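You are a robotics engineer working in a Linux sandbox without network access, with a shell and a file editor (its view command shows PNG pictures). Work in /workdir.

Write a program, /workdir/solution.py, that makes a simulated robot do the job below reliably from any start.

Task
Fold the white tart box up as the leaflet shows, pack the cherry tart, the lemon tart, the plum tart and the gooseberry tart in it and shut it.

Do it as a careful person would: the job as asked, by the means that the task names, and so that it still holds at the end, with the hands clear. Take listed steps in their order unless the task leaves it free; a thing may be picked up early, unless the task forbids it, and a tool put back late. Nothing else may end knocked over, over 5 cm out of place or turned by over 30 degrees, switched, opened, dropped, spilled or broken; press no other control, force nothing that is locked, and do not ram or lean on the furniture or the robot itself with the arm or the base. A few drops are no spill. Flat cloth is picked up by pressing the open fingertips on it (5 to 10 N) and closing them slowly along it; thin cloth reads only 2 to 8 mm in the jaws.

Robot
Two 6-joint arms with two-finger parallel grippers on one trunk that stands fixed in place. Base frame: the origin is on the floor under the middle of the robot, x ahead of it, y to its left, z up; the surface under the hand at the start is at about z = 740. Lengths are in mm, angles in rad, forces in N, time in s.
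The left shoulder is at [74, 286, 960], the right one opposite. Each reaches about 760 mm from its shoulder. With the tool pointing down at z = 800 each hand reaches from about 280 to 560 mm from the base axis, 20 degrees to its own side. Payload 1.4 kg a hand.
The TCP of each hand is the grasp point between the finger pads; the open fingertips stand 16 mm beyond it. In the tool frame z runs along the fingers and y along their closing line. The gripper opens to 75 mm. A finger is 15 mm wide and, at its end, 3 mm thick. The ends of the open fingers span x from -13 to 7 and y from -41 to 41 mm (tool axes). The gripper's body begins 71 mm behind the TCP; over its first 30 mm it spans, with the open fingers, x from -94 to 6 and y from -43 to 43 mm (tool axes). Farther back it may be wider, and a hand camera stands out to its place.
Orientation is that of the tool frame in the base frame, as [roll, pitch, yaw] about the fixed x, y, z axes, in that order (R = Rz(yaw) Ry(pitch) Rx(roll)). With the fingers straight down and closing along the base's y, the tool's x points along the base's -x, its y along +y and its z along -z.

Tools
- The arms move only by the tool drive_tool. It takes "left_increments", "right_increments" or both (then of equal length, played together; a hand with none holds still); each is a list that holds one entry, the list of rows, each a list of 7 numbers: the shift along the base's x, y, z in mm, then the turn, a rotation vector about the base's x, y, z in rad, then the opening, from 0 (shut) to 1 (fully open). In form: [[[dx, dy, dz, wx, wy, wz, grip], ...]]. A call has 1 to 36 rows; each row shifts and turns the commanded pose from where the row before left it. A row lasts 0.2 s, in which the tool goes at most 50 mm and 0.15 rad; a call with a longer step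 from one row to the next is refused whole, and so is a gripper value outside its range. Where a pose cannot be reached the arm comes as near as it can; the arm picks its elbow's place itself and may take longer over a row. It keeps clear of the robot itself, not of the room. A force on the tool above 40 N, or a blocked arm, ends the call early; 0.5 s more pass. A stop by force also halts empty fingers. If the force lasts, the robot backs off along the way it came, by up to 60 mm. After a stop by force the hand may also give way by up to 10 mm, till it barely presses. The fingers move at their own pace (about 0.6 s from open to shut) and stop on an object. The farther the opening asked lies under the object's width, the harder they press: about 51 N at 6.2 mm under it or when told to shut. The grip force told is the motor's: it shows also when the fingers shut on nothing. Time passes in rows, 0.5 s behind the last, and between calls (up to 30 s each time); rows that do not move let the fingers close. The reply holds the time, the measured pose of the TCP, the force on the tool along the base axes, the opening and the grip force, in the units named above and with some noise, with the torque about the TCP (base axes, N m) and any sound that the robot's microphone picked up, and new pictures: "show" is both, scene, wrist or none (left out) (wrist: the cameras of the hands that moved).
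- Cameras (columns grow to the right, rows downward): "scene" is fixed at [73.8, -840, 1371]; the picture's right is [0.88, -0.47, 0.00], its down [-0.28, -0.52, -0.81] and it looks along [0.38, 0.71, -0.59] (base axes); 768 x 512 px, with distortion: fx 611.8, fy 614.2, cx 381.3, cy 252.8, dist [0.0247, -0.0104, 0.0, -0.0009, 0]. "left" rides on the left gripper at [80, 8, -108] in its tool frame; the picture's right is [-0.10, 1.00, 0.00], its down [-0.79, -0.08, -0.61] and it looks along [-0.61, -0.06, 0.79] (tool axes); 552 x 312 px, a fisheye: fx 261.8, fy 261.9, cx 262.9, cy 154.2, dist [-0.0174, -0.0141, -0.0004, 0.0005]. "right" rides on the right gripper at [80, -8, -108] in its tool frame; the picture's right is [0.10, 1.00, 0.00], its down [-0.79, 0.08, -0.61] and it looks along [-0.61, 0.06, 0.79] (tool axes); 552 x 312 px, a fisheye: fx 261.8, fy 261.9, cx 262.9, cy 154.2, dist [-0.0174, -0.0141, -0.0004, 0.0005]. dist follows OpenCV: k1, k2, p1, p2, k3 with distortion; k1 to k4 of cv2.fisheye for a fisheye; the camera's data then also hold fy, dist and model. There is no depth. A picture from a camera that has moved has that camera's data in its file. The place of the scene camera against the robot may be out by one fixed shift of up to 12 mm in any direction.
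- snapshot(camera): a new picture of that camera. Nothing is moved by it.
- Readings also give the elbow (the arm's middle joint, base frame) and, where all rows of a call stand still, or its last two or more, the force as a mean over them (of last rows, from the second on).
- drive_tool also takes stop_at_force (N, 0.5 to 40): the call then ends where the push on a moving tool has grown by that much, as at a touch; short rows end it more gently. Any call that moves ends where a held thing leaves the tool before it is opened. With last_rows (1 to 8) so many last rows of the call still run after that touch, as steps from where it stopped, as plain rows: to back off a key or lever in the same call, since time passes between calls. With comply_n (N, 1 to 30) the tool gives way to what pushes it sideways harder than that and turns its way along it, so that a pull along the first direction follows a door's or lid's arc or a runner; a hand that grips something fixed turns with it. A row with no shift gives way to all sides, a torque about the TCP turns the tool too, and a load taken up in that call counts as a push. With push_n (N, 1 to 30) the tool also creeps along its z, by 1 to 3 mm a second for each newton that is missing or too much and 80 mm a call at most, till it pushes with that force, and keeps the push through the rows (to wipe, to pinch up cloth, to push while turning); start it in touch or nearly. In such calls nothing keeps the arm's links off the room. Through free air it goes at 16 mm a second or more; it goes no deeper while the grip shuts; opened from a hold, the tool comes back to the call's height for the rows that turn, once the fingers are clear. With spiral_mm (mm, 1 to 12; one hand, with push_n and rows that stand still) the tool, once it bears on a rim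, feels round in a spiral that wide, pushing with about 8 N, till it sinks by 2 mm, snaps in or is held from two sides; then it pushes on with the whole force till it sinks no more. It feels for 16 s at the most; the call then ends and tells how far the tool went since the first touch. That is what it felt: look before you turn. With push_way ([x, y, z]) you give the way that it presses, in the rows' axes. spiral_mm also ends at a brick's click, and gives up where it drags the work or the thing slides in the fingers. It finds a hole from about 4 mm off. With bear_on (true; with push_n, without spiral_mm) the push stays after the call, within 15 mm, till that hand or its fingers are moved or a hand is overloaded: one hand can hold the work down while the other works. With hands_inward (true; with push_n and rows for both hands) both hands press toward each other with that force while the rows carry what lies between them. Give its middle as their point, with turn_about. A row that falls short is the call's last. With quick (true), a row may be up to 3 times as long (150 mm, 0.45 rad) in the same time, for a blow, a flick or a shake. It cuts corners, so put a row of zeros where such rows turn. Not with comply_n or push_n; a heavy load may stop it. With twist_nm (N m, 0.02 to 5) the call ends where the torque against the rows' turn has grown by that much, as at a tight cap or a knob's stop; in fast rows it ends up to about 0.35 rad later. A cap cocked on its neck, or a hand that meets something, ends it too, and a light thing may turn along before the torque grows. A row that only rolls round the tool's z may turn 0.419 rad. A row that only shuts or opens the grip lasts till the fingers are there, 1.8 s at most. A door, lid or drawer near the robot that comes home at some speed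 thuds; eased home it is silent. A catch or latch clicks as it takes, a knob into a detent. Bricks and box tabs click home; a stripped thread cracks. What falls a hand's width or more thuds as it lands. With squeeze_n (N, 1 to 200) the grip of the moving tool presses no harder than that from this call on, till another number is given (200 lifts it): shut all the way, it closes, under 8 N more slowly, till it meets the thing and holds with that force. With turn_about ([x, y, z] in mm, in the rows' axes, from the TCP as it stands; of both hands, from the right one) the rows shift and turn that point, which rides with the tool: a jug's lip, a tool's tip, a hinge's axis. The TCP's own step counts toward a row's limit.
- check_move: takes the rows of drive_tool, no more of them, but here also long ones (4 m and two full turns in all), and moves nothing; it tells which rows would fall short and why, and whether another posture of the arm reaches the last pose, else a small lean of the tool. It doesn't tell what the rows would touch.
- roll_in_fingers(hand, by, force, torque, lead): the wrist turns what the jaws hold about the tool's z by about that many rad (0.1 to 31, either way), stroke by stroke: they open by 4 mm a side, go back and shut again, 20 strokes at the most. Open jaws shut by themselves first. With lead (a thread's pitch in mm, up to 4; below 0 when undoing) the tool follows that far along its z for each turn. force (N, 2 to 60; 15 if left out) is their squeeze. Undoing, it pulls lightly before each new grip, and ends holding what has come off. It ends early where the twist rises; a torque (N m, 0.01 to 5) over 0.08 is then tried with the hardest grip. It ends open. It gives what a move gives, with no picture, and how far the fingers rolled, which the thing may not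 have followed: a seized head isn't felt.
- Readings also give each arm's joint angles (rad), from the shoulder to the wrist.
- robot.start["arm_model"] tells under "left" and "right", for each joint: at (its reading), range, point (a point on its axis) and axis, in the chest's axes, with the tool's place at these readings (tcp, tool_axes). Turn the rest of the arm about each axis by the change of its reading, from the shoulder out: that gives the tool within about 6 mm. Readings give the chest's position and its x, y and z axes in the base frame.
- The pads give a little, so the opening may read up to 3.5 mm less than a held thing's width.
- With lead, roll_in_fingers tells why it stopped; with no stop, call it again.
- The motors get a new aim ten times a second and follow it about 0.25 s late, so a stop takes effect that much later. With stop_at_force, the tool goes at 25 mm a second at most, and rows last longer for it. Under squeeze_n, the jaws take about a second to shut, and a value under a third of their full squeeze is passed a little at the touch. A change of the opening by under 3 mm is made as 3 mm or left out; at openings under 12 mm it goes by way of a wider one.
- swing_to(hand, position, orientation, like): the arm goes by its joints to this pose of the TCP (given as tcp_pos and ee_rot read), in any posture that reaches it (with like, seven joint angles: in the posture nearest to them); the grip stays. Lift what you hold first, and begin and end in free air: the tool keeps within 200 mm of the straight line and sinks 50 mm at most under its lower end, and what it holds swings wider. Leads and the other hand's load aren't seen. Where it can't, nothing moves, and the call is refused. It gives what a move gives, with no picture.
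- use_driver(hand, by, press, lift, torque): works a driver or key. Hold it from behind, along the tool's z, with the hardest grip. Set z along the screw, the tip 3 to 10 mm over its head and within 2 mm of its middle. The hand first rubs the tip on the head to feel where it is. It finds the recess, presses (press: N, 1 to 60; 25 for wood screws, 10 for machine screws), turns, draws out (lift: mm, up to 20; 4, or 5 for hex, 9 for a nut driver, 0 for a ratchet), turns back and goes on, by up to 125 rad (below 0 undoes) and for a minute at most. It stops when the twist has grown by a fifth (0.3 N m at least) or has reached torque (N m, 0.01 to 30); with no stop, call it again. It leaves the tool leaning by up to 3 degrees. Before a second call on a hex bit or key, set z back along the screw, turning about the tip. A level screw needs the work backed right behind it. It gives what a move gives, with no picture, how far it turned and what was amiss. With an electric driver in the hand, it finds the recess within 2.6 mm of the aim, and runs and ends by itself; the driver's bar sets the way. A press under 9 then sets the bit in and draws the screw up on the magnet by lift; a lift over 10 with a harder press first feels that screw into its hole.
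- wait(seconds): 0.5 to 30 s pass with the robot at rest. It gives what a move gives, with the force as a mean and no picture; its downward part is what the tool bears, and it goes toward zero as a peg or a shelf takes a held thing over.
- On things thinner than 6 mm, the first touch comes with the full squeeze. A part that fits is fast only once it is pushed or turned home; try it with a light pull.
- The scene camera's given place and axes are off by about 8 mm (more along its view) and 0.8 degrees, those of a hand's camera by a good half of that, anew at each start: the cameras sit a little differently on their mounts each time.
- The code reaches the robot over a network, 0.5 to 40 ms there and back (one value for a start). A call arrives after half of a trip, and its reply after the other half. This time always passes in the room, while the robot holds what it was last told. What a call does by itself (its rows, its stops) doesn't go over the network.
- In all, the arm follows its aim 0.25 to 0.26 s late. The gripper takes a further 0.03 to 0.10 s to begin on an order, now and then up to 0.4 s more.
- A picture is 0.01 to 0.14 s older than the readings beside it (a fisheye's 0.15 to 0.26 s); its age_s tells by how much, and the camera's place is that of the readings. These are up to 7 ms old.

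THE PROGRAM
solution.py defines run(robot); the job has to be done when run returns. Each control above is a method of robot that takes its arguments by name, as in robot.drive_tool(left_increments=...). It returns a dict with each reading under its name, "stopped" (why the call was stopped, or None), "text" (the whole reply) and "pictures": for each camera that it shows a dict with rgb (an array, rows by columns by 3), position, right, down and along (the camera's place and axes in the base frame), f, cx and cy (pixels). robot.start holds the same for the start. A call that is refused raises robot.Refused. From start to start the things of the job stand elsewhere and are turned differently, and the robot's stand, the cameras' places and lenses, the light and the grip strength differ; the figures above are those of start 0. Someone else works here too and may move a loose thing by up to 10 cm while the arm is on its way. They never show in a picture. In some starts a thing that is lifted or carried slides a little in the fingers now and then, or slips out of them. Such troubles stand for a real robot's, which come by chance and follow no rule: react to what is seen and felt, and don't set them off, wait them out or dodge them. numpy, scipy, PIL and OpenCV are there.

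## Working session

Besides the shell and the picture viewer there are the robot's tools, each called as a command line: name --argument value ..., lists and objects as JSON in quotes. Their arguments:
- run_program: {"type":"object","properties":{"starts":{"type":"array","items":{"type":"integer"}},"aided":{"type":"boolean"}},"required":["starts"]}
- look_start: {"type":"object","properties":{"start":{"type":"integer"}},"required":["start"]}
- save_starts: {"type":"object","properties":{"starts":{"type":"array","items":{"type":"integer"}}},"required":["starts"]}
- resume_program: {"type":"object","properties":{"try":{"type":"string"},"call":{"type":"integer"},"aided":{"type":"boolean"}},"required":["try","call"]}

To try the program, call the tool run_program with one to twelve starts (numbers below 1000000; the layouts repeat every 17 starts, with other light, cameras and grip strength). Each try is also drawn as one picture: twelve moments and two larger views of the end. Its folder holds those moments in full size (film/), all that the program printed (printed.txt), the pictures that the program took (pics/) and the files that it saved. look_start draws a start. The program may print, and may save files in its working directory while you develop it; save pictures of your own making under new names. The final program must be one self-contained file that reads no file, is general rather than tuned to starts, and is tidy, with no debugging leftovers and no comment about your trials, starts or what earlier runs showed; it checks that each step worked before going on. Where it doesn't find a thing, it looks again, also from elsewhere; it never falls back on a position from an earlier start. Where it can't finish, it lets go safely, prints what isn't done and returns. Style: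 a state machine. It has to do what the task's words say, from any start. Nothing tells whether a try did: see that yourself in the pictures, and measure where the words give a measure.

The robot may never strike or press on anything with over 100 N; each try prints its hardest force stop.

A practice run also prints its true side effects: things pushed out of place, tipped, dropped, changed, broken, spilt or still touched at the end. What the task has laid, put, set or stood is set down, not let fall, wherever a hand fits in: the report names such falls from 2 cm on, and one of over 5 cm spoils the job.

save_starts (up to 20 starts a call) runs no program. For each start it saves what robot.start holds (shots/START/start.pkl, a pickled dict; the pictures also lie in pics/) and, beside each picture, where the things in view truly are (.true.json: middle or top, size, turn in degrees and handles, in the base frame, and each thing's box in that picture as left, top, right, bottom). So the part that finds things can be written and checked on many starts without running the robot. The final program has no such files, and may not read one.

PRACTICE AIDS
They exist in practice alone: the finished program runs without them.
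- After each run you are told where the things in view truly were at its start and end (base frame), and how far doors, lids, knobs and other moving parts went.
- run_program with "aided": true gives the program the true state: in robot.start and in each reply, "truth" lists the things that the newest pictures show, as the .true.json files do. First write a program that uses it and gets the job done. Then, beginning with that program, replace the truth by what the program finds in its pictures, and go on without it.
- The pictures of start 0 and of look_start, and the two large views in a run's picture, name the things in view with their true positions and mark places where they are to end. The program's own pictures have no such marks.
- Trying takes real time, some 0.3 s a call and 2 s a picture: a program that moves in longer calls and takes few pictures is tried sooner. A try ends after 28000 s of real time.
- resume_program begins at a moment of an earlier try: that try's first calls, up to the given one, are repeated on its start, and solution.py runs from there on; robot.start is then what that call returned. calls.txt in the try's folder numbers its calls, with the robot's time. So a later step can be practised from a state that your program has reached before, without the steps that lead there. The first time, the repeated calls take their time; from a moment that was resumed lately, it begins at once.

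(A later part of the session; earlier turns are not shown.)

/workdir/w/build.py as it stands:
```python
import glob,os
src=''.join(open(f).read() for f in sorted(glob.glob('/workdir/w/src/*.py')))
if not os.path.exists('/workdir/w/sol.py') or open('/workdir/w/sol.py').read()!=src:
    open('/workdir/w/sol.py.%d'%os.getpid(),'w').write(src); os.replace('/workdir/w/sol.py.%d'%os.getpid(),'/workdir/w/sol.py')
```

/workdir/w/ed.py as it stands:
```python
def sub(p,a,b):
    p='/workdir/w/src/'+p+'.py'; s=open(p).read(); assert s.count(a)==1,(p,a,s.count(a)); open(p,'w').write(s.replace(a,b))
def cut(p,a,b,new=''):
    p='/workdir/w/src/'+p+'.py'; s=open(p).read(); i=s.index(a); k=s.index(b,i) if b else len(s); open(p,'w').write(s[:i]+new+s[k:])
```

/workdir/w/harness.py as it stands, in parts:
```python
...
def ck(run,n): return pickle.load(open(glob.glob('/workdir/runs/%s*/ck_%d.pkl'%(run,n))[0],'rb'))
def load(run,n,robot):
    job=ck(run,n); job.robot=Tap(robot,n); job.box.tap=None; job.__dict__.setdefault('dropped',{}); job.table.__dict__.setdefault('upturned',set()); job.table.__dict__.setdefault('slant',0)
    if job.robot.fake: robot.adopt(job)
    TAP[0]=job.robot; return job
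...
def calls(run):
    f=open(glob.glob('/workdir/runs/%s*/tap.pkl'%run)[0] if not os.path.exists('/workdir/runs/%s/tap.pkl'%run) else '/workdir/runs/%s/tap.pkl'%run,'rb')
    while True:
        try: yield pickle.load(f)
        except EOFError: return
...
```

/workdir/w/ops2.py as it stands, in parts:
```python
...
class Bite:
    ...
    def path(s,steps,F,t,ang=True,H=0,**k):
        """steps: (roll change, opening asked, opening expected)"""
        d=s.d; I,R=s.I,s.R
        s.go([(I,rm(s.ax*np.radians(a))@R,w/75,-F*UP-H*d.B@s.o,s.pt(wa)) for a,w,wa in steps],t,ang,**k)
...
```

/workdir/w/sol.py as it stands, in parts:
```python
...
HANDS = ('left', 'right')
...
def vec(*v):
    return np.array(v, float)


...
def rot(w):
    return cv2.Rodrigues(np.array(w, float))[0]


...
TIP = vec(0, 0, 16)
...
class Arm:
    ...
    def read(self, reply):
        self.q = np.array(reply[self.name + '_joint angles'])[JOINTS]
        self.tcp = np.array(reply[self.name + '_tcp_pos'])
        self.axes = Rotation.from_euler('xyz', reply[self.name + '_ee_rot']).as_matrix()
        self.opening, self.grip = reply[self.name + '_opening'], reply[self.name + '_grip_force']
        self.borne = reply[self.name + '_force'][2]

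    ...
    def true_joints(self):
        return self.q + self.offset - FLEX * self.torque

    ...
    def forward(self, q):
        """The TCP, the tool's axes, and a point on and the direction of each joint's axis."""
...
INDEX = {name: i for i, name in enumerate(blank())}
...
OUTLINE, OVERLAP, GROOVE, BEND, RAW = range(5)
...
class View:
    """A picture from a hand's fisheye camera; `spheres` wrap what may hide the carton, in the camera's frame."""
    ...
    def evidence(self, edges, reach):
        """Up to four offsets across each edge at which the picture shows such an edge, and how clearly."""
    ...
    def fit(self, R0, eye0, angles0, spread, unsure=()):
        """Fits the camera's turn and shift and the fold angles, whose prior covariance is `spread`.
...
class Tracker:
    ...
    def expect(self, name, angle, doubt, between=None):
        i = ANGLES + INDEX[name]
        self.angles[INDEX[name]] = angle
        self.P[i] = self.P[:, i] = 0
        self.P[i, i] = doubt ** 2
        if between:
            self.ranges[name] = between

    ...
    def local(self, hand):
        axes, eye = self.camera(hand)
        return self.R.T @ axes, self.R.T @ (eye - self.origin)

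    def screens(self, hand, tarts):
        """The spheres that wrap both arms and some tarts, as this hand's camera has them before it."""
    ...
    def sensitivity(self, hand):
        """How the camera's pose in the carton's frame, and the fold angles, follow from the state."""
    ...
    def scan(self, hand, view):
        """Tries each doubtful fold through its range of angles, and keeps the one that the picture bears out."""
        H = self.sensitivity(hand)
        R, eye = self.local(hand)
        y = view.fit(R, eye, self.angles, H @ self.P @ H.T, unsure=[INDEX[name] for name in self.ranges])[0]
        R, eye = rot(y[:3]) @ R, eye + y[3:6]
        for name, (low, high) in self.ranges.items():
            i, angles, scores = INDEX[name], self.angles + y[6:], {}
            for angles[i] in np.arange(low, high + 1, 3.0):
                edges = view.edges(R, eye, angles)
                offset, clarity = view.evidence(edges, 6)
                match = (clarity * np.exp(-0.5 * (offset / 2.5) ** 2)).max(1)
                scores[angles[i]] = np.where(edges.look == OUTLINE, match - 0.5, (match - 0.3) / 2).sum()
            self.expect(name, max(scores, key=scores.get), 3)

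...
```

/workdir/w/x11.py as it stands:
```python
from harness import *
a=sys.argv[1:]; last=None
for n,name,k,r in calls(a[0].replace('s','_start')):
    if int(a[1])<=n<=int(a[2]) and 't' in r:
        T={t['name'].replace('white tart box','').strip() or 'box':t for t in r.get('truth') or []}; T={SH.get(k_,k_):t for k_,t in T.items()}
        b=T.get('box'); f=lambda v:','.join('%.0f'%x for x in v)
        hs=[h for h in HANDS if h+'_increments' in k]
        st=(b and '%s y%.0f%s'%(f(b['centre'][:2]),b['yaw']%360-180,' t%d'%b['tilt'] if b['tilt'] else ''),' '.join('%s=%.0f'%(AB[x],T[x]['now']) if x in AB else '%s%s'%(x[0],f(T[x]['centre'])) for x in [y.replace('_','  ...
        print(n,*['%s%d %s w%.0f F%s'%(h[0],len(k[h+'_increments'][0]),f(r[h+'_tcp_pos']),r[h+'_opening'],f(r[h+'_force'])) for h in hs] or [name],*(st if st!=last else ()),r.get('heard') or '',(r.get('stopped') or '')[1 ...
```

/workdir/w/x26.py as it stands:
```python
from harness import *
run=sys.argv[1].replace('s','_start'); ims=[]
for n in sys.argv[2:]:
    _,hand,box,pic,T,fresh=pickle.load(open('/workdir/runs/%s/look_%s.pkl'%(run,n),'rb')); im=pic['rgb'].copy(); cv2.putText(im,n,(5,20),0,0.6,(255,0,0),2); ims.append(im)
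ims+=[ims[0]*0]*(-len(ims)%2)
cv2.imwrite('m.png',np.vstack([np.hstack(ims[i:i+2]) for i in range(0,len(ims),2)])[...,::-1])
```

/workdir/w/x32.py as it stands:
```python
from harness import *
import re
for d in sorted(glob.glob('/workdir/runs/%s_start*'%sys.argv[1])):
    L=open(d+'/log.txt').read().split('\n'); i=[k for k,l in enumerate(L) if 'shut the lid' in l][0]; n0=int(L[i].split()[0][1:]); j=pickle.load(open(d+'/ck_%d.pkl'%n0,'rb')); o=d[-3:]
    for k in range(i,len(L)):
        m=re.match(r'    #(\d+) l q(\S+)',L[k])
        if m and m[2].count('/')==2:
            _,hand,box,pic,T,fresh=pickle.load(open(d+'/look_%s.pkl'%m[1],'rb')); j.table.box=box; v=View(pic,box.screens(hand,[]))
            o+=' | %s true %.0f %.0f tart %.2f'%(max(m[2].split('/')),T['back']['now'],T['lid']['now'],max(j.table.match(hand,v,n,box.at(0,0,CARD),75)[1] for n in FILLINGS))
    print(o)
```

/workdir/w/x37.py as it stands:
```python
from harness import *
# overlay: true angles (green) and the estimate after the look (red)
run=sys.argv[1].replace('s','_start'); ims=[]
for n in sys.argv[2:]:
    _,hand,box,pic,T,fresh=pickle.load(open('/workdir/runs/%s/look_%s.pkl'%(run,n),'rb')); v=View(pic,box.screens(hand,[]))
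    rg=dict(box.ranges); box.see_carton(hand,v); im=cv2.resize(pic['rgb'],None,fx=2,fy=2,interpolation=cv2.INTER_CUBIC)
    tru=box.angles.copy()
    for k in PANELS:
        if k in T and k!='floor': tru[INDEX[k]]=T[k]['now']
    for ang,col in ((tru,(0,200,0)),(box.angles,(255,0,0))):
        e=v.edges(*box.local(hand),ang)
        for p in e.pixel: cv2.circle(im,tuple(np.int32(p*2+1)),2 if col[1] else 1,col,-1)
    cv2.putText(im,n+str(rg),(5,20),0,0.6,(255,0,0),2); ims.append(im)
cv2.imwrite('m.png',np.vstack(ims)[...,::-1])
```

View /workdir/w/m.png

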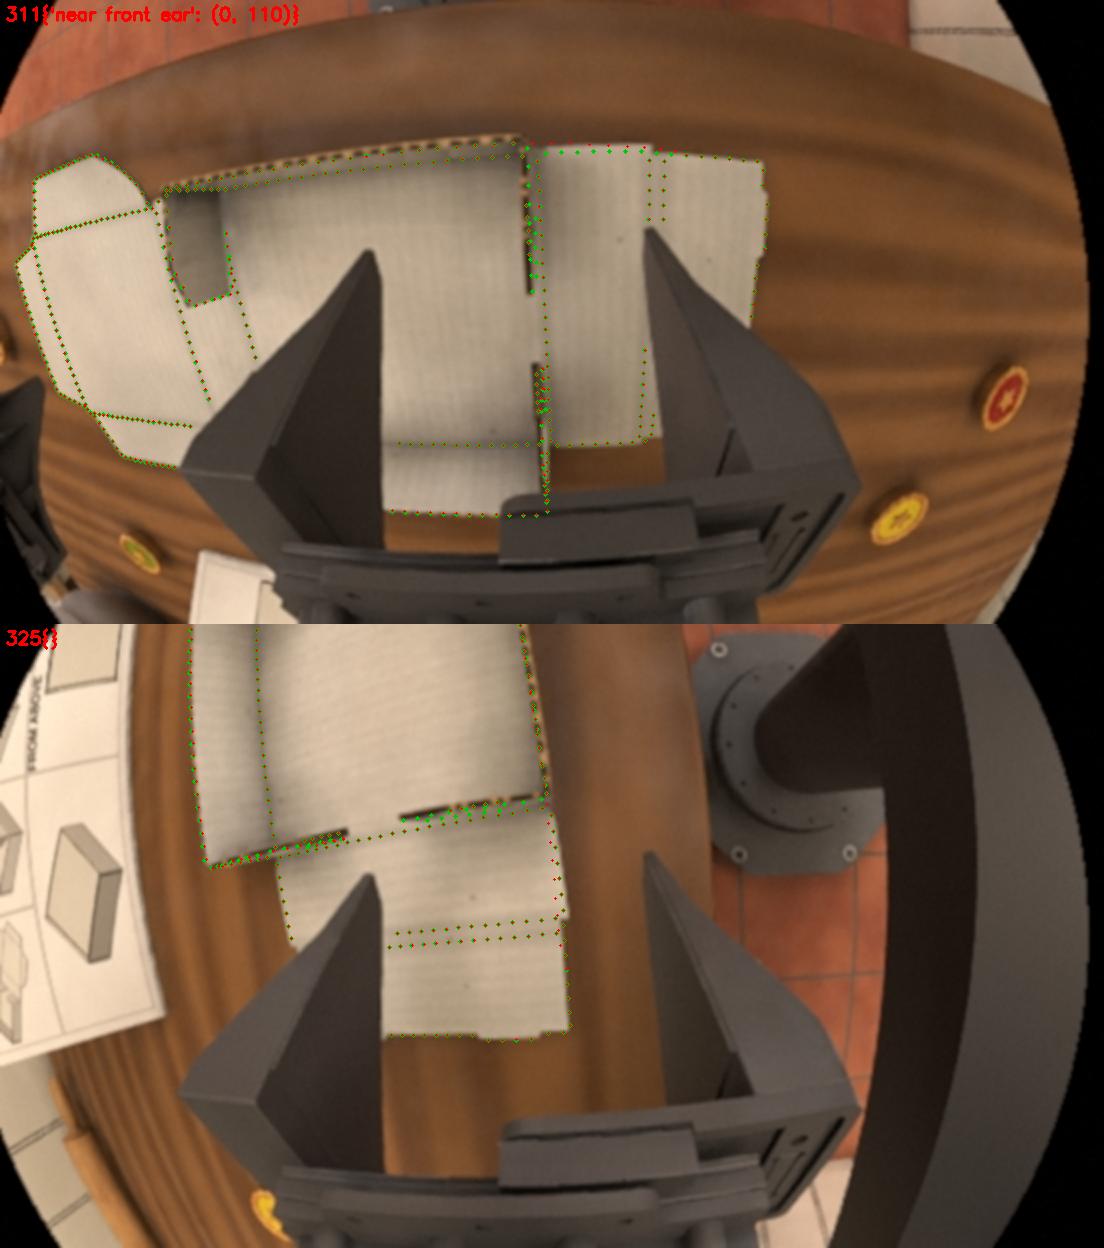

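```bash
cd /workdir/w; export OMP_NUM_THREADS=1 OPENBLAS_NUM_THREADS=1; cat > x38.py <<'E'
from harness import *
out=[]
for f in sorted(glob.glob('/workdir/runs/%s_start*/look_*.pkl'%sys.argv[1])):
    n,hand,box,pic,T,fresh=pickle.load(open(f,'rb'))
    if not box.ranges: continue
    view=View(pic,box.screens(hand,[])); self=box
    H = self.sensitivity(hand); R, eye = self.local(hand)
    y = view.fit(R, eye, self.angles, H @ self.P @ H.T, unsure=[INDEX[name] for name in self.ranges])[0]
    R, eye = rot(y[:3]) @ R, eye + y[3:6]
    for name,(low,high) in self.ranges.items():
        i, angles, scores = INDEX[name], self.angles + y[6:], {}
        for angles[i] in np.arange(low, high + 1, 3.0):
            edges = view.edges(R, eye, angles)
            offset, clarity = view.evidence(edges, 6)
            match = (clarity * np.exp(-0.5 * (offset / 2.5) ** 2)).max(1)
            scores[angles[i]] = np.where(edges.look == OUTLINE, match - 0.5, (match - 0.3) / 2).sum()
        if name in fresh: out.append((f.split('/')[3],n,name,box[name],T[name]['now']+(T['rim']['now']*0 if name=='inner' else 0),scores,T['rim']['now'] if 'rim' in T else 0))
pickle.dump(out,open('x38_%s.pkl'%sys.argv[1],'wb')); print(len(out))
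E
(timeout 560 python x38.py 111 & timeout 560 python x38.py 103; wait)
cat > x39.py <<'E'
import pickle,numpy as np
D=pickle.load(open('x38_111.pkl','rb'))+pickle.load(open('x38_103.pkl','rb'))
for kind in ('ear','side','wing','flap','back'):
    E=[d for d in D if d[2].endswith(kind)]
    print(kind,len(E),'truth-expected pct',np.percentile([d[4]-d[3] for d in E],[0,2,10,50,90,98,100]).round())
    for w in (0,0.02,0.04,0.08):
        err=[max(d[5],key=lambda a:d[5][a]-w*abs(a-d[3]))-d[4] for d in E]
        print('   w',w,'err>6:',sum(abs(e)>6 for e in err),'>12:',sum(abs(e)>12 for e in err),'>25',sum(abs(e)>25 for e in err))
for d in D:
    if 'ear' in d[2]:
        s=d[5]; good=max(v for a,v in s.items() if abs(a-d[4])<6); bad=max(((v,a) for a,v in s.items() if abs(a-d[4])>20),default=(0,0))
        if good-bad[0]<1.5 or d[4]<75: print(d[:3],'exp %.0f true %.0f'%d[3:5],'good %.1f bad %.1f at %.0f'%(good,*bad))
E
python x39.py
```

```text
346
403
ear 99 truth-expected pct [3. 5. 5. 6. 6. 6. 6.]
   w 0 err>6: 5 >12: 5 >25 5
   w 0.02 err>6: 1 >12: 1 >25 1
   w 0.04 err>6: 1 >12: 0 >25 0
   w 0.08 err>6: 1 >12: 0 >25 0
side 255 truth-expected pct [-37. -17. -13.  -2.   4.   5.   6.]
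   w 0 err>6: 10 >12: 2 >25 0
   w 0.02 err>6: 10 >12: 2 >25 0
   w 0.04 err>6: 10 >12: 2 >25 0
   w 0.08 err>6: 10 >12: 1 >25 0
wing 200 truth-expected pct [-45. -43. -16.  -2.   8.  12.  13.]
   w 0 err>6: 21 >12: 0 >25 0
   w 0.02 err>6: 22 >12: 0 >25 0
   w 0.04 err>6: 23 >12: 0 >25 0
   w 0.08 err>6: 23 >12: 0 >25 0
flap 80 truth-expected pct [-34. -34. -16.  -4.  -1.  -0.   1.]
   w 0 err>6: 0 >12: 0 >25 0
   w 0.02 err>6: 0 >12: 0 >25 0
   w 0.04 err>6: 0 >12: 0 >25 0
   w 0.08 err>6: 0 >12: 0 >25 0Traceback (most recent call last):
  File "/workdir/w/x39.py", line 5, in <module>
    print(kind,len(E),'truth-expected pct',np.percentile([d[4]-d[3] for d in E],[0,2,10,50,90,98,100]).round())
                                           ~~~~~~~~~~~~~^^^^^^^^^^^^^^^^^^^^^^^^^^^^^^^^^^^^^^^^^^^^^^
    return _quantile_unchecked(
        a, q, axis, out, overwrite_input, method, keepdims, weights)
    return _ureduce(a,
                    func=_quantile_ureduce_func,
    ...<5 lines>...
                    overwrite_input=overwrite_input,
                    method=method)
    r = func(a, **kwargs)
    result = _quantile(arr,
                       quantiles=q,
    ...<2 lines>...
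                       out=out,
                       weights=wgt)
    slices_having_nans = np.isnan(arr[-1, ...])
                                  ~~~^^^^^^^^^
IndexError: index -1 is out of bounds for axis 0 with size 0
```

```bash
cd /workdir/w; export OMP_NUM_THREADS=1 OPENBLAS_NUM_THREADS=1; cat > /tmp/e.py <<'E'
import sys; sys.path.insert(0,'/workdir/w')
from ed import *
sub('b_see',"self.expect(name, max(scores, key=scores.get), 3)","self.expect(name, max(scores, key=lambda angle: scores[angle] - abs(angle - self[name]) / 25), 3)")
E
python /tmp/e.py; sed -n '/lock the front wall/,/fold the far wing/p' /workdir/runs/111_start108/log.txt | cut -c1-170 | head -40; sed -n '/shut the lid/,$p' /workdir/runs/111_start108/log.txt | cut -c1-190 | head -44;  tail -1 /workdir/runs/111_start108/log.txt
```

```text
#410 t910 lock the front wall
    room 17 (near side,right,-30,42) (left,-50,-5)
    #417 r q0.57 (382 -7 y3) d(+6 +4 +1.5) ri=52/8! in=15/59!
    #427 l q0.69 (384 -6 y3) d(+4 +3 +1.4) ri=52/9! in=15/59! NS=92/92
    #474 l q0.66/0.52/0.38 (383 -6 y3) d(+6 +4 +1.2) fr=51/52 ri=62/37! in=45/71! NS=80/81 FFE=86/90
#474 t1016 lock the front wall
    room 17 (near side,right,-30,42) (left,-50,-5)
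    #481 r q0.62 (383 -6 y3) d(+5 +4 +1.1) ri=62/37! in=45/70! NBE=91/90
    #491 l q0.66 (384 -5 y3) d(+5 +3 +1.1) ri=62/39! in=45/68! NS=91/91
    #540 l q0.68/0.48/0.38 (384 -6 y3) d(+6 +4 +1.0) ri=57/38! in=57/76! NS=84/84
#540 t1124 lock the front wall
    room 16 (far side,right,-30,50) (left,-50,-5)
    #547 r q0.73 (384 -6 y3) d(+6 +5 +0.9) ri=57/38! in=57/76!
    #555 l q0.70 (382 -6 y3) d(+7 +5 +0.9) ri=57/39! in=56/74! FS=91/90
    #584 >>  heard: click, click
    #588 l q0.87 (383 -5 y3) d(+5 +4 +0.6) fr=89/89 ri=89/81! in=90/99! NS=89/90 FFE=90/90
#588 t1192 fold the far wing
#883 t1786 shut the lid
    #890 r q0.78/0.68/0.69 (381 -3 y2) d(+7 +6 +1.2) ri=89/83 ba=43/95! li=12/83! fl=44/78!
    room 40 (left,0,20)
    #897 l q0.54/0.52/0.60 (381 -3 y2) d(+7 +6 +1.1) ri=89/83 in=90/99! ba=43/88! li=?/91 fl=?/86
#897 t1814 shut the lid
    #904 r q0.69/0.20/0.57 (381 -3 y2) d(+7 +6 +1.1) ri=89/83 ba=43/38 li=12/19! fl=48/46
    room 29 (left,90,-35,0) (right,20)
    room 40 (left,5)
    #911 l q0.70 (381 -3 y2) d(+7 +5 +1.1) ri=89/83 in=90/99!
#941 t1883 shut the lid
    #948 r q0.90/0.41/0.88 (383 -1 y2) d(+9 +3 +0.3) ri=89/83 ba=87/90 li=87/85 fl=91/78! FW=88/84
    room 40 (left,0,20)
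    #955 l FAIL0.19/0.18/0.12 (383 -1 y2) d(+9 +3 +0.3) ri=89/83 in=90/99! fl=91/78!
    #955 l FAIL0.20/0.20/0.13 (383 -1 y2) d(+10 -7 +0.3) ri=89/83 in=90/99! fl=91/78!
    UPSET in look < press_lid < shut < advance
#957 t1910 find the carton again
    #962 l q0.85/0.75/0.73 (383 -1 y2) d(+8 +4 +1.3) ri=89/83 fl=91/95
    #962 r q0.87 (383 -1 y2) d(+6 +4 +0.9) ri=89/83
#965 t1923 shut the lid
    #969 r q0.91/0.90/0.90 (383 -1 y2) d(+6 +4 +0.9) ri=89/83 fl=91/50!
    room 40 (left,0,20)
    #976 l FAIL0.16/0.13/0.16 (383 -1 y2) d(+6 +4 +0.9) ri=89/83 in=90/99! fl=91/50!
    #976 l FAIL0.14/0.12/0.10 (383 -1 y2) d(+7 -6 +0.9) ri=89/83 in=90/99! fl=91/50!
    UPSET in look < press_lid < shut < advance
#978 t1946 find the carton again
    #983 l q0.86/0.86/0.78 (383 -1 y2) d(+8 +5 +1.2) ri=89/83 ba=87/87 fl=91/91 NFE=90/86
    #983 r q0.87 (383 -1 y2) d(+7 +4 +0.9) ri=89/83
#986 t1958 shut the lid
    #990 r q0.90/0.90/0.90 (383 -1 y2) d(+7 +4 +0.9) ri=89/83 fl=91/78!
    room 40 (left,0,20)
    #997 l FAIL0.15/0.13/0.12 (383 -1 y2) d(+7 +4 +0.9) ri=89/83 in=90/99! fl=91/78!
    #997 l FAIL0.16/0.13/0.17 (383 -1 y2) d(+7 -6 +0.9) ri=89/83 in=90/99! fl=91/78!
    UPSET in look < press_lid < shut < advance
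#999 t1980 find the carton again
    #1004 l q0.83/0.85/0.81 (383 -1 y2) d(+7 +5 +1.2) ri=89/83 fl=91/91
    #1004 r q0.86 (383 -1 y2) d(+6 +4 +1.0) ri=89/83
#1007 t1993 shut the lid
    #1011 r q0.91/0.90/0.90 (383 -1 y2) d(+6 +4 +0.9) ri=89/83 fl=91/78!
    room 40 (left,0,20)
    #1018 l FAIL0.16/0.13/0.15 (383 -1 y2) d(+6 +4 +0.9) ri=89/83 in=90/99! fl=91/78!
    #1018 l FAIL0.15/0.14/0.07 (383 -1 y2) d(+6 -6 +0.9) ri=89/83 in=90/99! fl=91/78!
    UPSET in look < press_lid < shut < advance
#1020 t2015 find the carton again
    #1025 l q0.83/0.85/0.83 (383 -1 y2) d(+7 +5 +1.2) ri=89/84 fl=91/91
END #1202 t2316 (383 -1 y2) d(+5 +4 +0.9) fr=89/89 ri=89/85 in=?/98 ba=87/87 li=87/88 fl=91/86 NS=89/91 NFE=90/85 NBE=?/92 NW=88/86 FS=89/89 FFE=90/90 FBE=?/90 FW=88/84
```

```bash
cd /workdir/w; export OMP_NUM_THREADS=1 OPENBLAS_NUM_THREADS=1; python x26.py 111s108 890 897 955 976; cp m.png m1.png; python x37.py 111s108 955; python x32.py 111 | cut -c1-200
```

```text
105 | 0.91 true 87 86 tart 0.00 | 0.91 true 88 92 tart 0.00
108 | 0.60 true 43 12 tart 0.93 | 0.85 true 87 87 tart 0.00 | 0.86 true 87 87 tart 0.00 | 0.85 true 87 87 tart 0.00 | 0.85 true 87 87 tart 0.00 | 0.87 true 87 87 tart 0.00 | 0.86 true 87 87 tart 0.00 
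111 | 0.89 true 87 85 tart 0.00 | 0.92 true 88 92 tart 0.00
112 | 0.77 true 87 86 tart 0.00 | 0.77 true 88 94 tart 0.00
113 | 0.90 true 87 86 tart 0.00 | 0.89 true 88 93 tart 0.00
115 | 0.91 true 87 87 tart 0.00 | 0.93 true 88 92 tart 0.00Traceback (most recent call last):
  File "/workdir/w/x32.py", line 4, in <module>
    L=open(d+'/log.txt').read().split('\n'); i=[k for k,l in enumerate(L) if 'shut the lid' in l][0]; n0=int(L[i].split()[0][1:]); j=pickle.load(open(d+'/ck_%d.pkl'%n0,'rb')); o=d[-3:]
                                               ~~~~~~~~~~~~~~~~~~~~~~~~~~~~~~~~~~~~~~~~~~~~~~~~~~^^^
IndexError: list index out of range
```

View /workdir/w/m1.png

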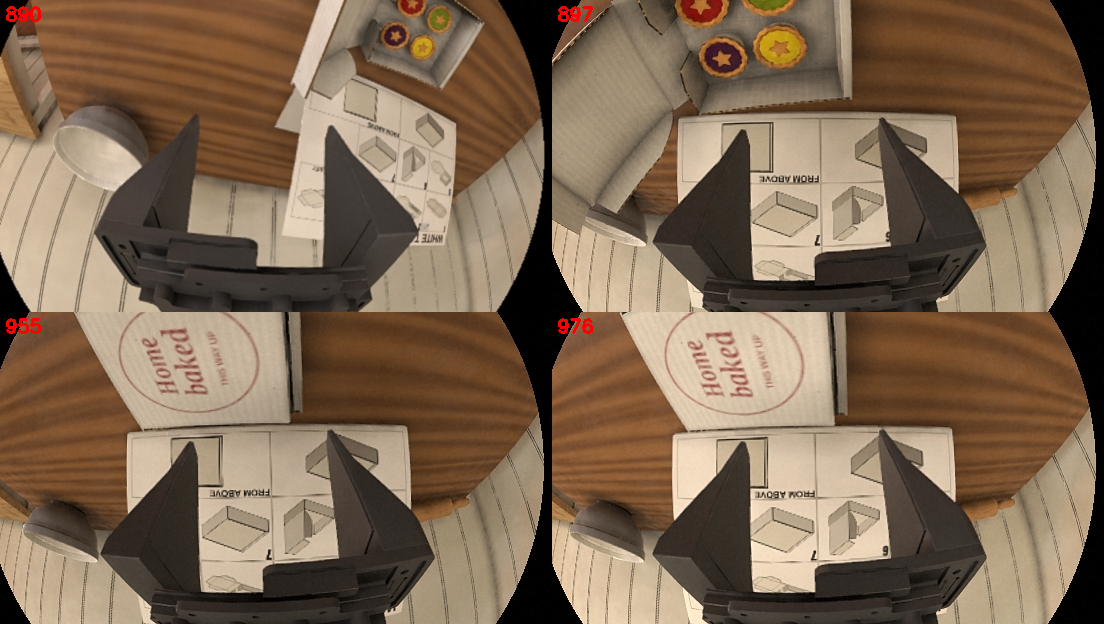

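View /workdir/w/m.png

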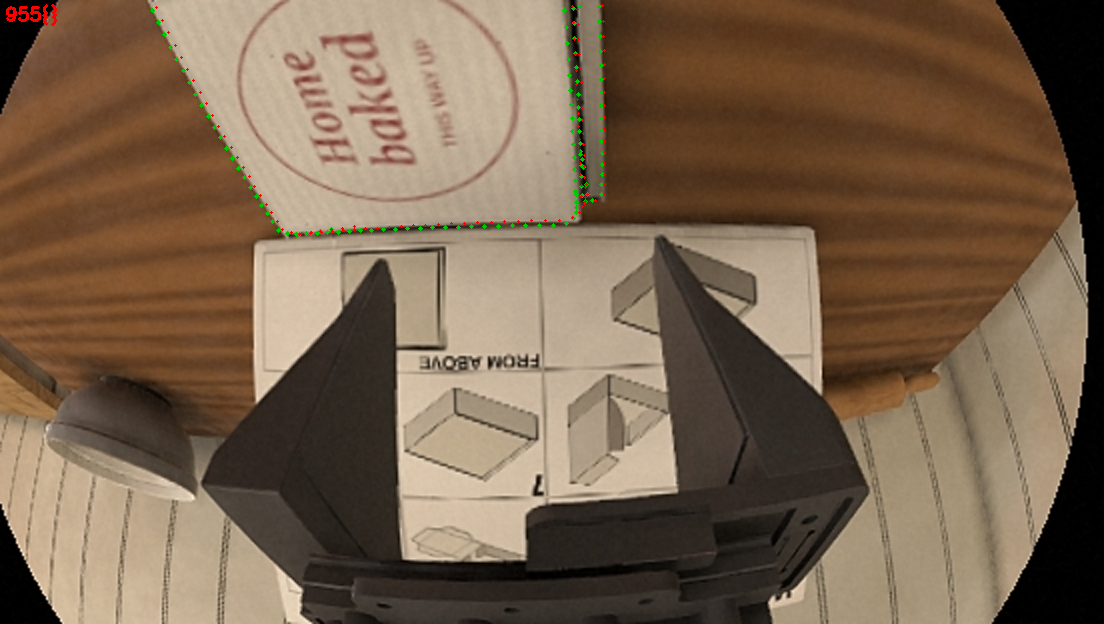

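```bash
cd /workdir/w; export OMP_NUM_THREADS=1 OPENBLAS_NUM_THREADS=1; sed -n '/raise a side/,/fold in the far back ear/p' /workdir/runs/111_start119/log.txt | cut -c1-150 | head -50; python x11.py 111s119 52 75 near_side far_side
```

```text
#50 t65 raise a side
    goal [380.   5. 740.] edge 176.0 in way []
    room 25 near side(right,-60,0,5,38)
    #54 r q0.68 (400 -37 y-14) d(-10 +4 +1.3)
    #60 >> stopped in row 10 (right hand): the force on the tool passed its limit at 41 N (the readings are from after the stop); the commanded pose i
#65 t83 raise a side
    #67 r q0.66 (400 -37 y-14) d(-9 +3 +1.0) NS=-0/3
    #73 >> stopped in row 6 (right hand): the force on the tool passed its limit at 42 N (the readings are from after the stop); the commanded pose is
#76 t93 raise a side
    #78 r q0.58 (399 -37 y-13) d(-9 +3 +0.1)
    #84 >> stopped in row 7 (right hand): the force on the tool passed its limit at 42 N (the readings are from after the stop); the commanded pose is
#89 t104 raise a side
    #91 r q0.54 (399 -38 y-13) d(-9 +3 +0.3)
#91 t106 raise a side
    room 25 near side(right,-30,0,5,38)
    #93 r q0.70 (399 -38 y-13) d(-11 +3 +0.7)
    #99 >> stopped in row 11 (right hand): the force on the tool passed its limit at 42 N (the readings are from after the stop); the commanded pose i
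#103 t117 raise a side
    #105 r q0.62 (399 -38 y-13) d(-7 +1 +0.2)
    #111 >> stopped in row 10 (right hand): the force on the tool passed its limit at 42 N (the readings are from after the stop); the commanded pose 
#116 t129 raise a side
    #118 r q0.74 (398 -39 y-13) d(-9 +2 +0.5)
    #124 >> stopped in row 9 (right hand): the force on the tool passed its limit at 43 N (the readings are from after the stop); the commanded pose i
#129 t141 raise a side
    #131 r q0.69 (397 -40 y-13) d(-9 +2 +0.7)
#131 t142 raise a side
    room 24 near side(right,0,0,5,38)
    #133 r q0.72 (397 -40 y-13) d(-9 +3 +1.2)
    #139 >> stopped in row 13 (right hand): the force on the tool passed its limit at 42 N (the readings are from after the stop); the commanded pose 
#142 t153 raise a side
    #144 r q0.80 (397 -40 y-13) d(-7 +2 +0.7)
    #150 >> stopped in row 12 (right hand): the force on the tool passed its limit at 43 N (the readings are from after the stop); the commanded pose 
#153 t164 raise a side
    #155 r q0.81 (396 -41 y-13) d(-7 +4 +0.8)
    #161 >> stopped in row 12 (right hand): the force on the tool passed its limit at 41 N (the readings are from after the stop); the commanded pose 
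#164 t175 raise a side
    #166 r q0.76 (395 -41 y-12) d(-7 +4 +0.2)
#166 t176 raise a side
    room 22 near side(right,30,0,5,38)
    #168 r q0.78 (395 -41 y-12) d(-7 +5 +0.6)
    #174 >> stopped in row 13 (right hand): the force on the tool passed its limit at 40 N (the readings are from after the stop); the commanded pose 
#179 t189 raise a side
    #181 r q0.75 (395 -41 y-12) d(-5 +4 +0.2)
    #187 >> stopped in row 13 (right hand): the force on the tool passed its limit at 41 N (the readings are from after the stop); the commanded pose 
#192 t202 raise a side
    #194 r q0.79 (394 -42 y-12) d(-6 +5 +0.5) NS=-0/-1
    #200 >> stopped in row 13 (right hand): the force on the tool passed its limit at 41 N (the readings are from after the stop); the commanded pose 
#205 t214 raise a side
    #207 r q0.77 (393 -43 y-12) d(-5 +5 +0.7)
#207 t216 raise a side
52 r23 298,-78,853 w75 F-1,-1,0 400,-35 y-14 NS=-0 FS=-0  
53 r4 296,-80,790 w75 F0,-0,0  
55 r1 295,-71,790 w75 F-2,-1,-0  
56 r2 294,-70,759 w75 F-1,-1,12  
57 r1 294,-70,759 w75 F0,-1,12  
58 r1 294,-70,759 w75 F-0,1,16  
59 r1 294,-70,759 w75 F-0,-1,20  
60 r13 291,-75,758 w75 F-1,0,0  row 10 (right hand): the force on the tool passed
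61 r4 296,-68,813 w75 F-0,-1,-1  
62 r1 296,-68,813 w75 F-1,0,-0  
63 r1 297,-68,820 w75 F-0,0,-1  
64 r1 297,-70,820 w75 F-1,-0,1  
65 r1 297,-68,818 w75 F-0,-0,0  
66 r3 297,-63,790 w75 F0,-0,0  
68 r2 298,-67,790 w75 F2,2,-1  
69 r2 298,-68,762 w75 F1,-0,10 400,-35 y-14 NS=-0 FS=0  
70 r1 297,-68,762 w75 F0,-0,18  
71 r1 297,-68,762 w75 F1,-0,22  
72 r1 296,-68,761 w75 F-1,-2,26  
73 r13 295,-74,762 w75 F-1,-1,0 399,-35 y-13 NS=-0 FS=0  row 6 (right hand): the force on the tool passed 
74 r4 298,-67,813 w75 F-1,-0,-1  
75 r1 298,-67,813 w75 F0,-0,-0  
```

```bash
cd /workdir/w; export OMP_NUM_THREADS=1 OPENBLAS_NUM_THREADS=1; cat > x40.py <<'E'
from harness import *
# estimated height of the lowest fingertip over the carton's floor top at the end of each landing
for d in sorted(glob.glob('/workdir/runs/%s_start*'%sys.argv[1])):
    run=d.split('/')[-1]; C=list(calls(run)); cks=sorted(int(x.split('ck_')[1][:-4]) for x in glob.glob(d+'/ck_*')); o=[]
    for i,(n,name,k,r) in enumerate(C[:-1]):
        nk=C[i+1][2]
        if name=='drive_tool' and nk.get('squeeze_n') in (20,10,14) or name=='drive_tool' and 'force on the tool passed' in str(r.get('stopped')):
            hand=[h for h in HANDS if h+'_increments' in k][0]
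            if r.get('stopped'): r=C[i-1][3]
            j=ck(run,[c for c in cks if c>n][0]); a=j.arms[hand]; a.read(r); F=np.array(r[hand+'_force'])
            tcp,R,pts,axes=a.forward(a.q+a.offset); a.torque=np.cross(axes,tcp+R@TIP-pts)@-F
            tcp,R=a.forward(a.true_joints())[:2]
            z=min(((tcp+R@vec(x,s*(a.opening/2+1.5),16)-j.box.origin)@j.box.R)[2] for x in (7,-10) for s in (-1,1))
            o.append('%s%.0f'%('' if hand=='right' else 'L',z-3)+('!' if C[i][3].get('stopped') else ''))
    print(run[-3:],' '.join(o))
E
python x40.py 111; python x40.py 103;  head -8 /workdir/runs/111_start119/log.txt
```

```text
105 -1 2 1 2 L-3 L-5 L-4 L-1 L1 L-0 L-1 L-1 L-1 L-4 L-4 L-2 L-2 L-1 L-1 -3 -6 -1 -1 -2 -3 -3 -3 -3 -2 -1
108 L-3 L-2 L-1 L-1 1 2 1 0 L-2 L-1 L-0 L-0 -4 -1 -1 -3 -2 -2 -3 -1 -0
111 L-2 L-2 L-0 L0 L-3 L-1 L2 L-0 L1 L-1 L-2 L-2 L-0 L0 L-0 -4 -0 -1 -4 -2 -1 -1 -3 -2 -1
112 -1 L-3 L-2 L-3 -4 0 -1 -1 0 0 L-6 L-3 L-4 L-3 -6 -2 -3 -6 -2 -2 -3 -1 -1 -1
113 L-5 L-1 L0 L-4 L-1 L1 L-1 L1 -0 L-1 L-1 L1 L0 L1 L-1 L-0 -2 1 -0 -5 -2 -2 0 -1
115 L-4 L2 L0 L-1 1 1 L-3 L1 L-0 L-1 L1 L1 -4 -2 -1 -4 -3 -3 -3 -4 -2 -3
116 L-2 1 1 L-3 L0 L-1 L0 L-1 L-0
117 L-1 L-0 L0 L-2 L-3 L-2 L-1 L-3 L0 L-0 -4 -5 -3 -3 -4 -4 -4 -4 -2 -2
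118 L-3 L-1 L-2 L-1 L-3 L1 L1 L-1 L-1 L0 L0 L1 L2 L1 L-0 -6 -2 -3 -2 -2 -1 -1 -2 -1 -1 -0 -1
119 13! 15! 16! 14! 15! 15! 12! 15! 15! 11! 14! 14! L-2 3 7 6 L-7 L-3 L-0 L-2 L-4 L-4 L-2 L-2 -1 7 7 6 6 -1 2 2 -1 3 3
129 -2 L-2 L-2 L-1 -4 -0 -1 0 L-5 L-3 L-3 L-3 L-2 L-3 L-2 -5 -6 -3 -3 -26
130 L-6 L-2 L-1 L-5 L-9 L-3 L-1 L-0 L2 -0 L-2 L-2 L-1 L-0 L-1 L-1 L1 -2 -0 0 -5 -2 -1 -1 0 1 -1 -0
103 L-0 L1 L-2 L-2 L-1 L-1 L-1 L-1 -3 -3 -3 -3 -1 -1
104 L-1 L-1 L1 L1 L-1 L0 -1 -1 -4 -3 -1 -1
105 2 1 2 1 1 -1 -0 -0 -1 L-2 L-1 L-3 L-2 L-1 -1 -1 -3 -3 -1 -2 -1 -1
106 -1 -0 0 L3 L2 L1 L0 L0 L0 L1 L2 L2 -2 -1 -3 -3 -2 -2 -2
107 L-0 L-1 L-1 L-1 L-1 L2 L0 L1 L-0 L-1 L-1 L-1 -0 0 -1 -2 -2 -1 1 0 1
108 L-0 L-0 L-1 L1 L1 1 1 L-0 L-0 -1 -1 -2 -3 -0 -0 -0 -0
109 L1 L-1 L-1 L-2 L3 L2 L3 L3 L0 L1 L-0 L-0 L-0 L-0 -3 -3 -2 -3 -1 -2 -2 -2
110 4 4 3 3 2 1 L-1 L-1! L-2 L-2 -2 -1 -2 -3 -1
111 L0 L-0 L2 L2! L1 L0 L-0 L1 1 L-1 L0 -0 1 -3 -3 -4 0 1 -0
112 L-3 L-1 L-1 L-3 L-3 L-1 L-3 L2 L-2 L-5 L-4 L-3 L-5 -2 -3 -2 -3 -2 -2
113 L-1 L-0 L-2 L0 L-0 9 8 L-0 L-1 L-1 7 6 6 6 6 2 4 4
114 L-2 L-2 -1 -1 -2 -2 -2 -2 L-2 L-1 L-2 L-2 -4 -4 -4 -4 -4 -2 -2
#0 t0 find the things
    #5 l q0.84 (400 -37 y-14) d(-12 -4 +0.6)
    #5 r q0.86 (400 -37 y-14) d(-3 -1 +2.3)
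    #12 r q0.85 (400 -37 y-14) d(+4 -2 +4.0)
    #16 r q0.90 (400 -37 y-14) d(-2 -3 +2.2)
    #23 l q0.82 (400 -37 y-14) d(-5 +6 +2.4)
    #27 l q0.83 (400 -37 y-14) d(-5 +8 +2.1)
    #50 find_tarts  l(375 325)d(-14 +10) g(452 -510)d(+10 +10) p(320 -430)d(-2 +5) c(260 260)d(-17 +11)
```

```bash
cd /workdir/w; export OMP_NUM_THREADS=1 OPENBLAS_NUM_THREADS=1; cat > x41.py <<'E'
from harness import *
for run in sys.argv[1:]:
    run=run.replace('s','_start'); d='/workdir/runs/'+run
    cks=sorted(int(x.split('ck_')[1][:-4]) for x in glob.glob(d+'/ck_*'))
    for n in (cks[1],cks[len(cks)//2],cks[-1]):
        j=ck(run,n); sd=np.sqrt(np.diag(j.box.P))
        print(run,n,j.box.fingers_seen,*[ (h[0],np.degrees(a.errors[:6]).round(1).tolist(),np.degrees(a.errors[12:15]).round(1).tolist(),a.errors[15:].round(1).tolist(),sd[18*k+15:18*k+18].round(1).tolist()) for k,(h,a) in enumerate(j.arms.items()) if h=='right'])
E
python x41.py 111s119 103s113 111s113 111s117 103s110 111s130; sed -n '/    def finger_end/,/def edges/p' src/b_see.py; python x26.py 111s119 5 12 16 54
```

```text
111_start119 50 {'left': 2, 'right': 1} ('r', [2.7, -3.9, 2.0, -0.3, -0.1, 1.9], [0.5, -0.7, 1.1], [-1.7, -3.7, 3.6], [0.7, 1.1, 0.9])
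111_start119 445 {'left': 3, 'right': 1} ('r', [2.4, -1.9, 1.1, -1.2, 0.4, 2.3], [0.3, -0.1, 0.2], [1.5, -5.2, -4.0], [0.4, 0.7, 0.6])
111_start119 1027 {'left': 3, 'right': 1} ('r', [2.3, -1.6, 1.5, -2.4, 0.4, 2.9], [0.1, 0.4, -0.4], [1.8, -6.1, -7.6], [0.3, 0.7, 0.5])
103_start113 50 {'left': 2, 'right': 1} ('r', [2.8, -2.5, 1.2, -1.5, 1.5, -2.5], [0.3, -0.7, 0.2], [-6.5, 4.1, 12.6], [0.7, 1.1, 0.9])
103_start113 431 {'left': 3, 'right': 1} ('r', [2.3, -0.9, -0.0, -2.9, 1.4, -3.3], [0.4, 0.0, -0.6], [-4.5, 3.9, 5.8], [0.4, 0.7, 0.6])
103_start113 951 {'left': 3, 'right': 1} ('r', [2.1, -0.7, -0.0, -3.1, 1.4, -3.4], [0.3, 0.1, -0.9], [-3.9, 3.4, 4.1], [0.3, 0.7, 0.5])
111_start113 50 {'left': 1, 'right': 2} ('r', [1.9, -0.5, 0.1, -2.7, 1.7, -3.2], [0.0, -0.1, -0.4], [-0.5, 6.5, 0.8], [0.7, 1.1, 0.7])
111_start113 428 {'left': 3, 'right': 3} ('r', [2.2, 0.2, -0.9, -2.9, 1.4, -3.8], [0.3, 0.1, -0.4], [-1.2, 7.2, 0.6], [0.4, 0.6, 0.5])
111_start113 967 {'left': 3, 'right': 3} ('r', [2.2, 0.1, -0.7, -3.2, 1.3, -4.0], [0.2, 0.3, -0.4], [-1.5, 7.0, 0.3], [0.3, 0.5, 0.4])
111_start117 50 {'left': 1, 'right': 1} ('r', [-0.5, 0.1, 0.2, 0.8, 0.9, -3.1], [-0.1, -0.5, -0.2], [-3.8, -1.0, 1.0], [0.7, 0.9, 0.9])
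111_start117 387 {'left': 3, 'right': 1} ('r', [-1.1, -0.5, 1.1, 0.2, 0.8, -3.6], [0.2, -0.3, -0.3], [-3.8, -0.4, 0.0], [0.4, 0.7, 0.6])
111_start117 771 {'left': 3, 'right': 1} ('r', [-1.0, -0.1, 0.7, 0.1, 0.7, -3.7], [0.1, -0.3, -0.2], [-4.0, -0.7, -0.2], [0.3, 0.6, 0.5])
103_start110 65 {'left': 2, 'right': 1} ('r', [2.7, -1.5, 0.3, -2.2, 0.6, -2.5], [0.4, -0.1, 0.4], [-5.1, 0.3, 7.4], [0.7, 1.0, 0.9])
103_start110 389 {'left': 3, 'right': 1} ('r', [2.3, -0.2, -0.4, -2.8, 0.7, -3.0], [0.3, 0.1, 0.1], [-4.6, -0.2, 5.3], [0.4, 0.7, 0.6])
103_start110 910 {'left': 3, 'right': 2} ('r', [2.2, -0.1, -0.3, -3.1, 0.6, -3.2], [0.2, 0.2, 0.2], [-4.5, 0.3, 4.7], [0.3, 0.5, 0.4])
111_start130 50 {'left': 2, 'right': 2} ('r', [1.5, -1.2, 1.1, -3.4, 1.4, -3.4], [-0.2, -0.2, -0.2], [-6.9, -0.0, 6.1], [0.7, 1.1, 0.7])
111_start130 389 {'left': 3, 'right': 3} ('r', [2.0, 0.2, -0.8, -3.0, 1.4, -4.1], [-0.4, -0.1, -0.4], [-7.2, -0.6, 5.9], [0.4, 0.5, 0.5])
111_start130 907 {'left': 3, 'right': 3} ('r', [2.1, 0.2, -0.8, -3.2, 1.5, -4.1], [-0.5, 0.0, -0.4], [-7.6, -0.9, 5.8], [0.3, 0.5, 0.4])
    def finger_end(self, guess):
        """The pixel of a dark fingertip's end, if it stands against something light."""
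        x0, y0 = int(guess[0]) - 30, int(guess[1]) - 32
        patch = cv2.resize(np.float32(self.rgb[y0:y0 + 75, x0:x0 + 60, 0]), None, fx=4, fy=4,
                           interpolation=cv2.INTER_CUBIC)
        dark = np.percentile(patch[-40:], 15)
        level = dark * 1.3 + 5
        for _ in range(2):
            mask = cv2.morphologyEx(np.uint8(patch < level), cv2.MORPH_OPEN, np.ones((5, 5)))
            count, labels, stats, _ = cv2.connectedComponentsWithStats(mask)
            k = 1 + np.argmax(stats[1:, 4]) if count > 1 else 0
            top = stats[k, 1]
            if top < 24:
                return None
            x = np.nonzero(labels[top:top + 8] == k)[1].mean()
            behind = np.median(patch[top - 20:top - 8, max(int(x) - 10, 0):int(x) + 10])
            level = (dark + behind) / 2
        end = vec(x0 + (x + 0.5) / 4 - 0.5, y0 + top / 4 - 0.5)
        return end if behind > 2 * dark and self.card[int(end[1]) - 5, int(end[0])] > 0.7 else None

    def edges(self, R, eye, angles, in_picture=True):
```

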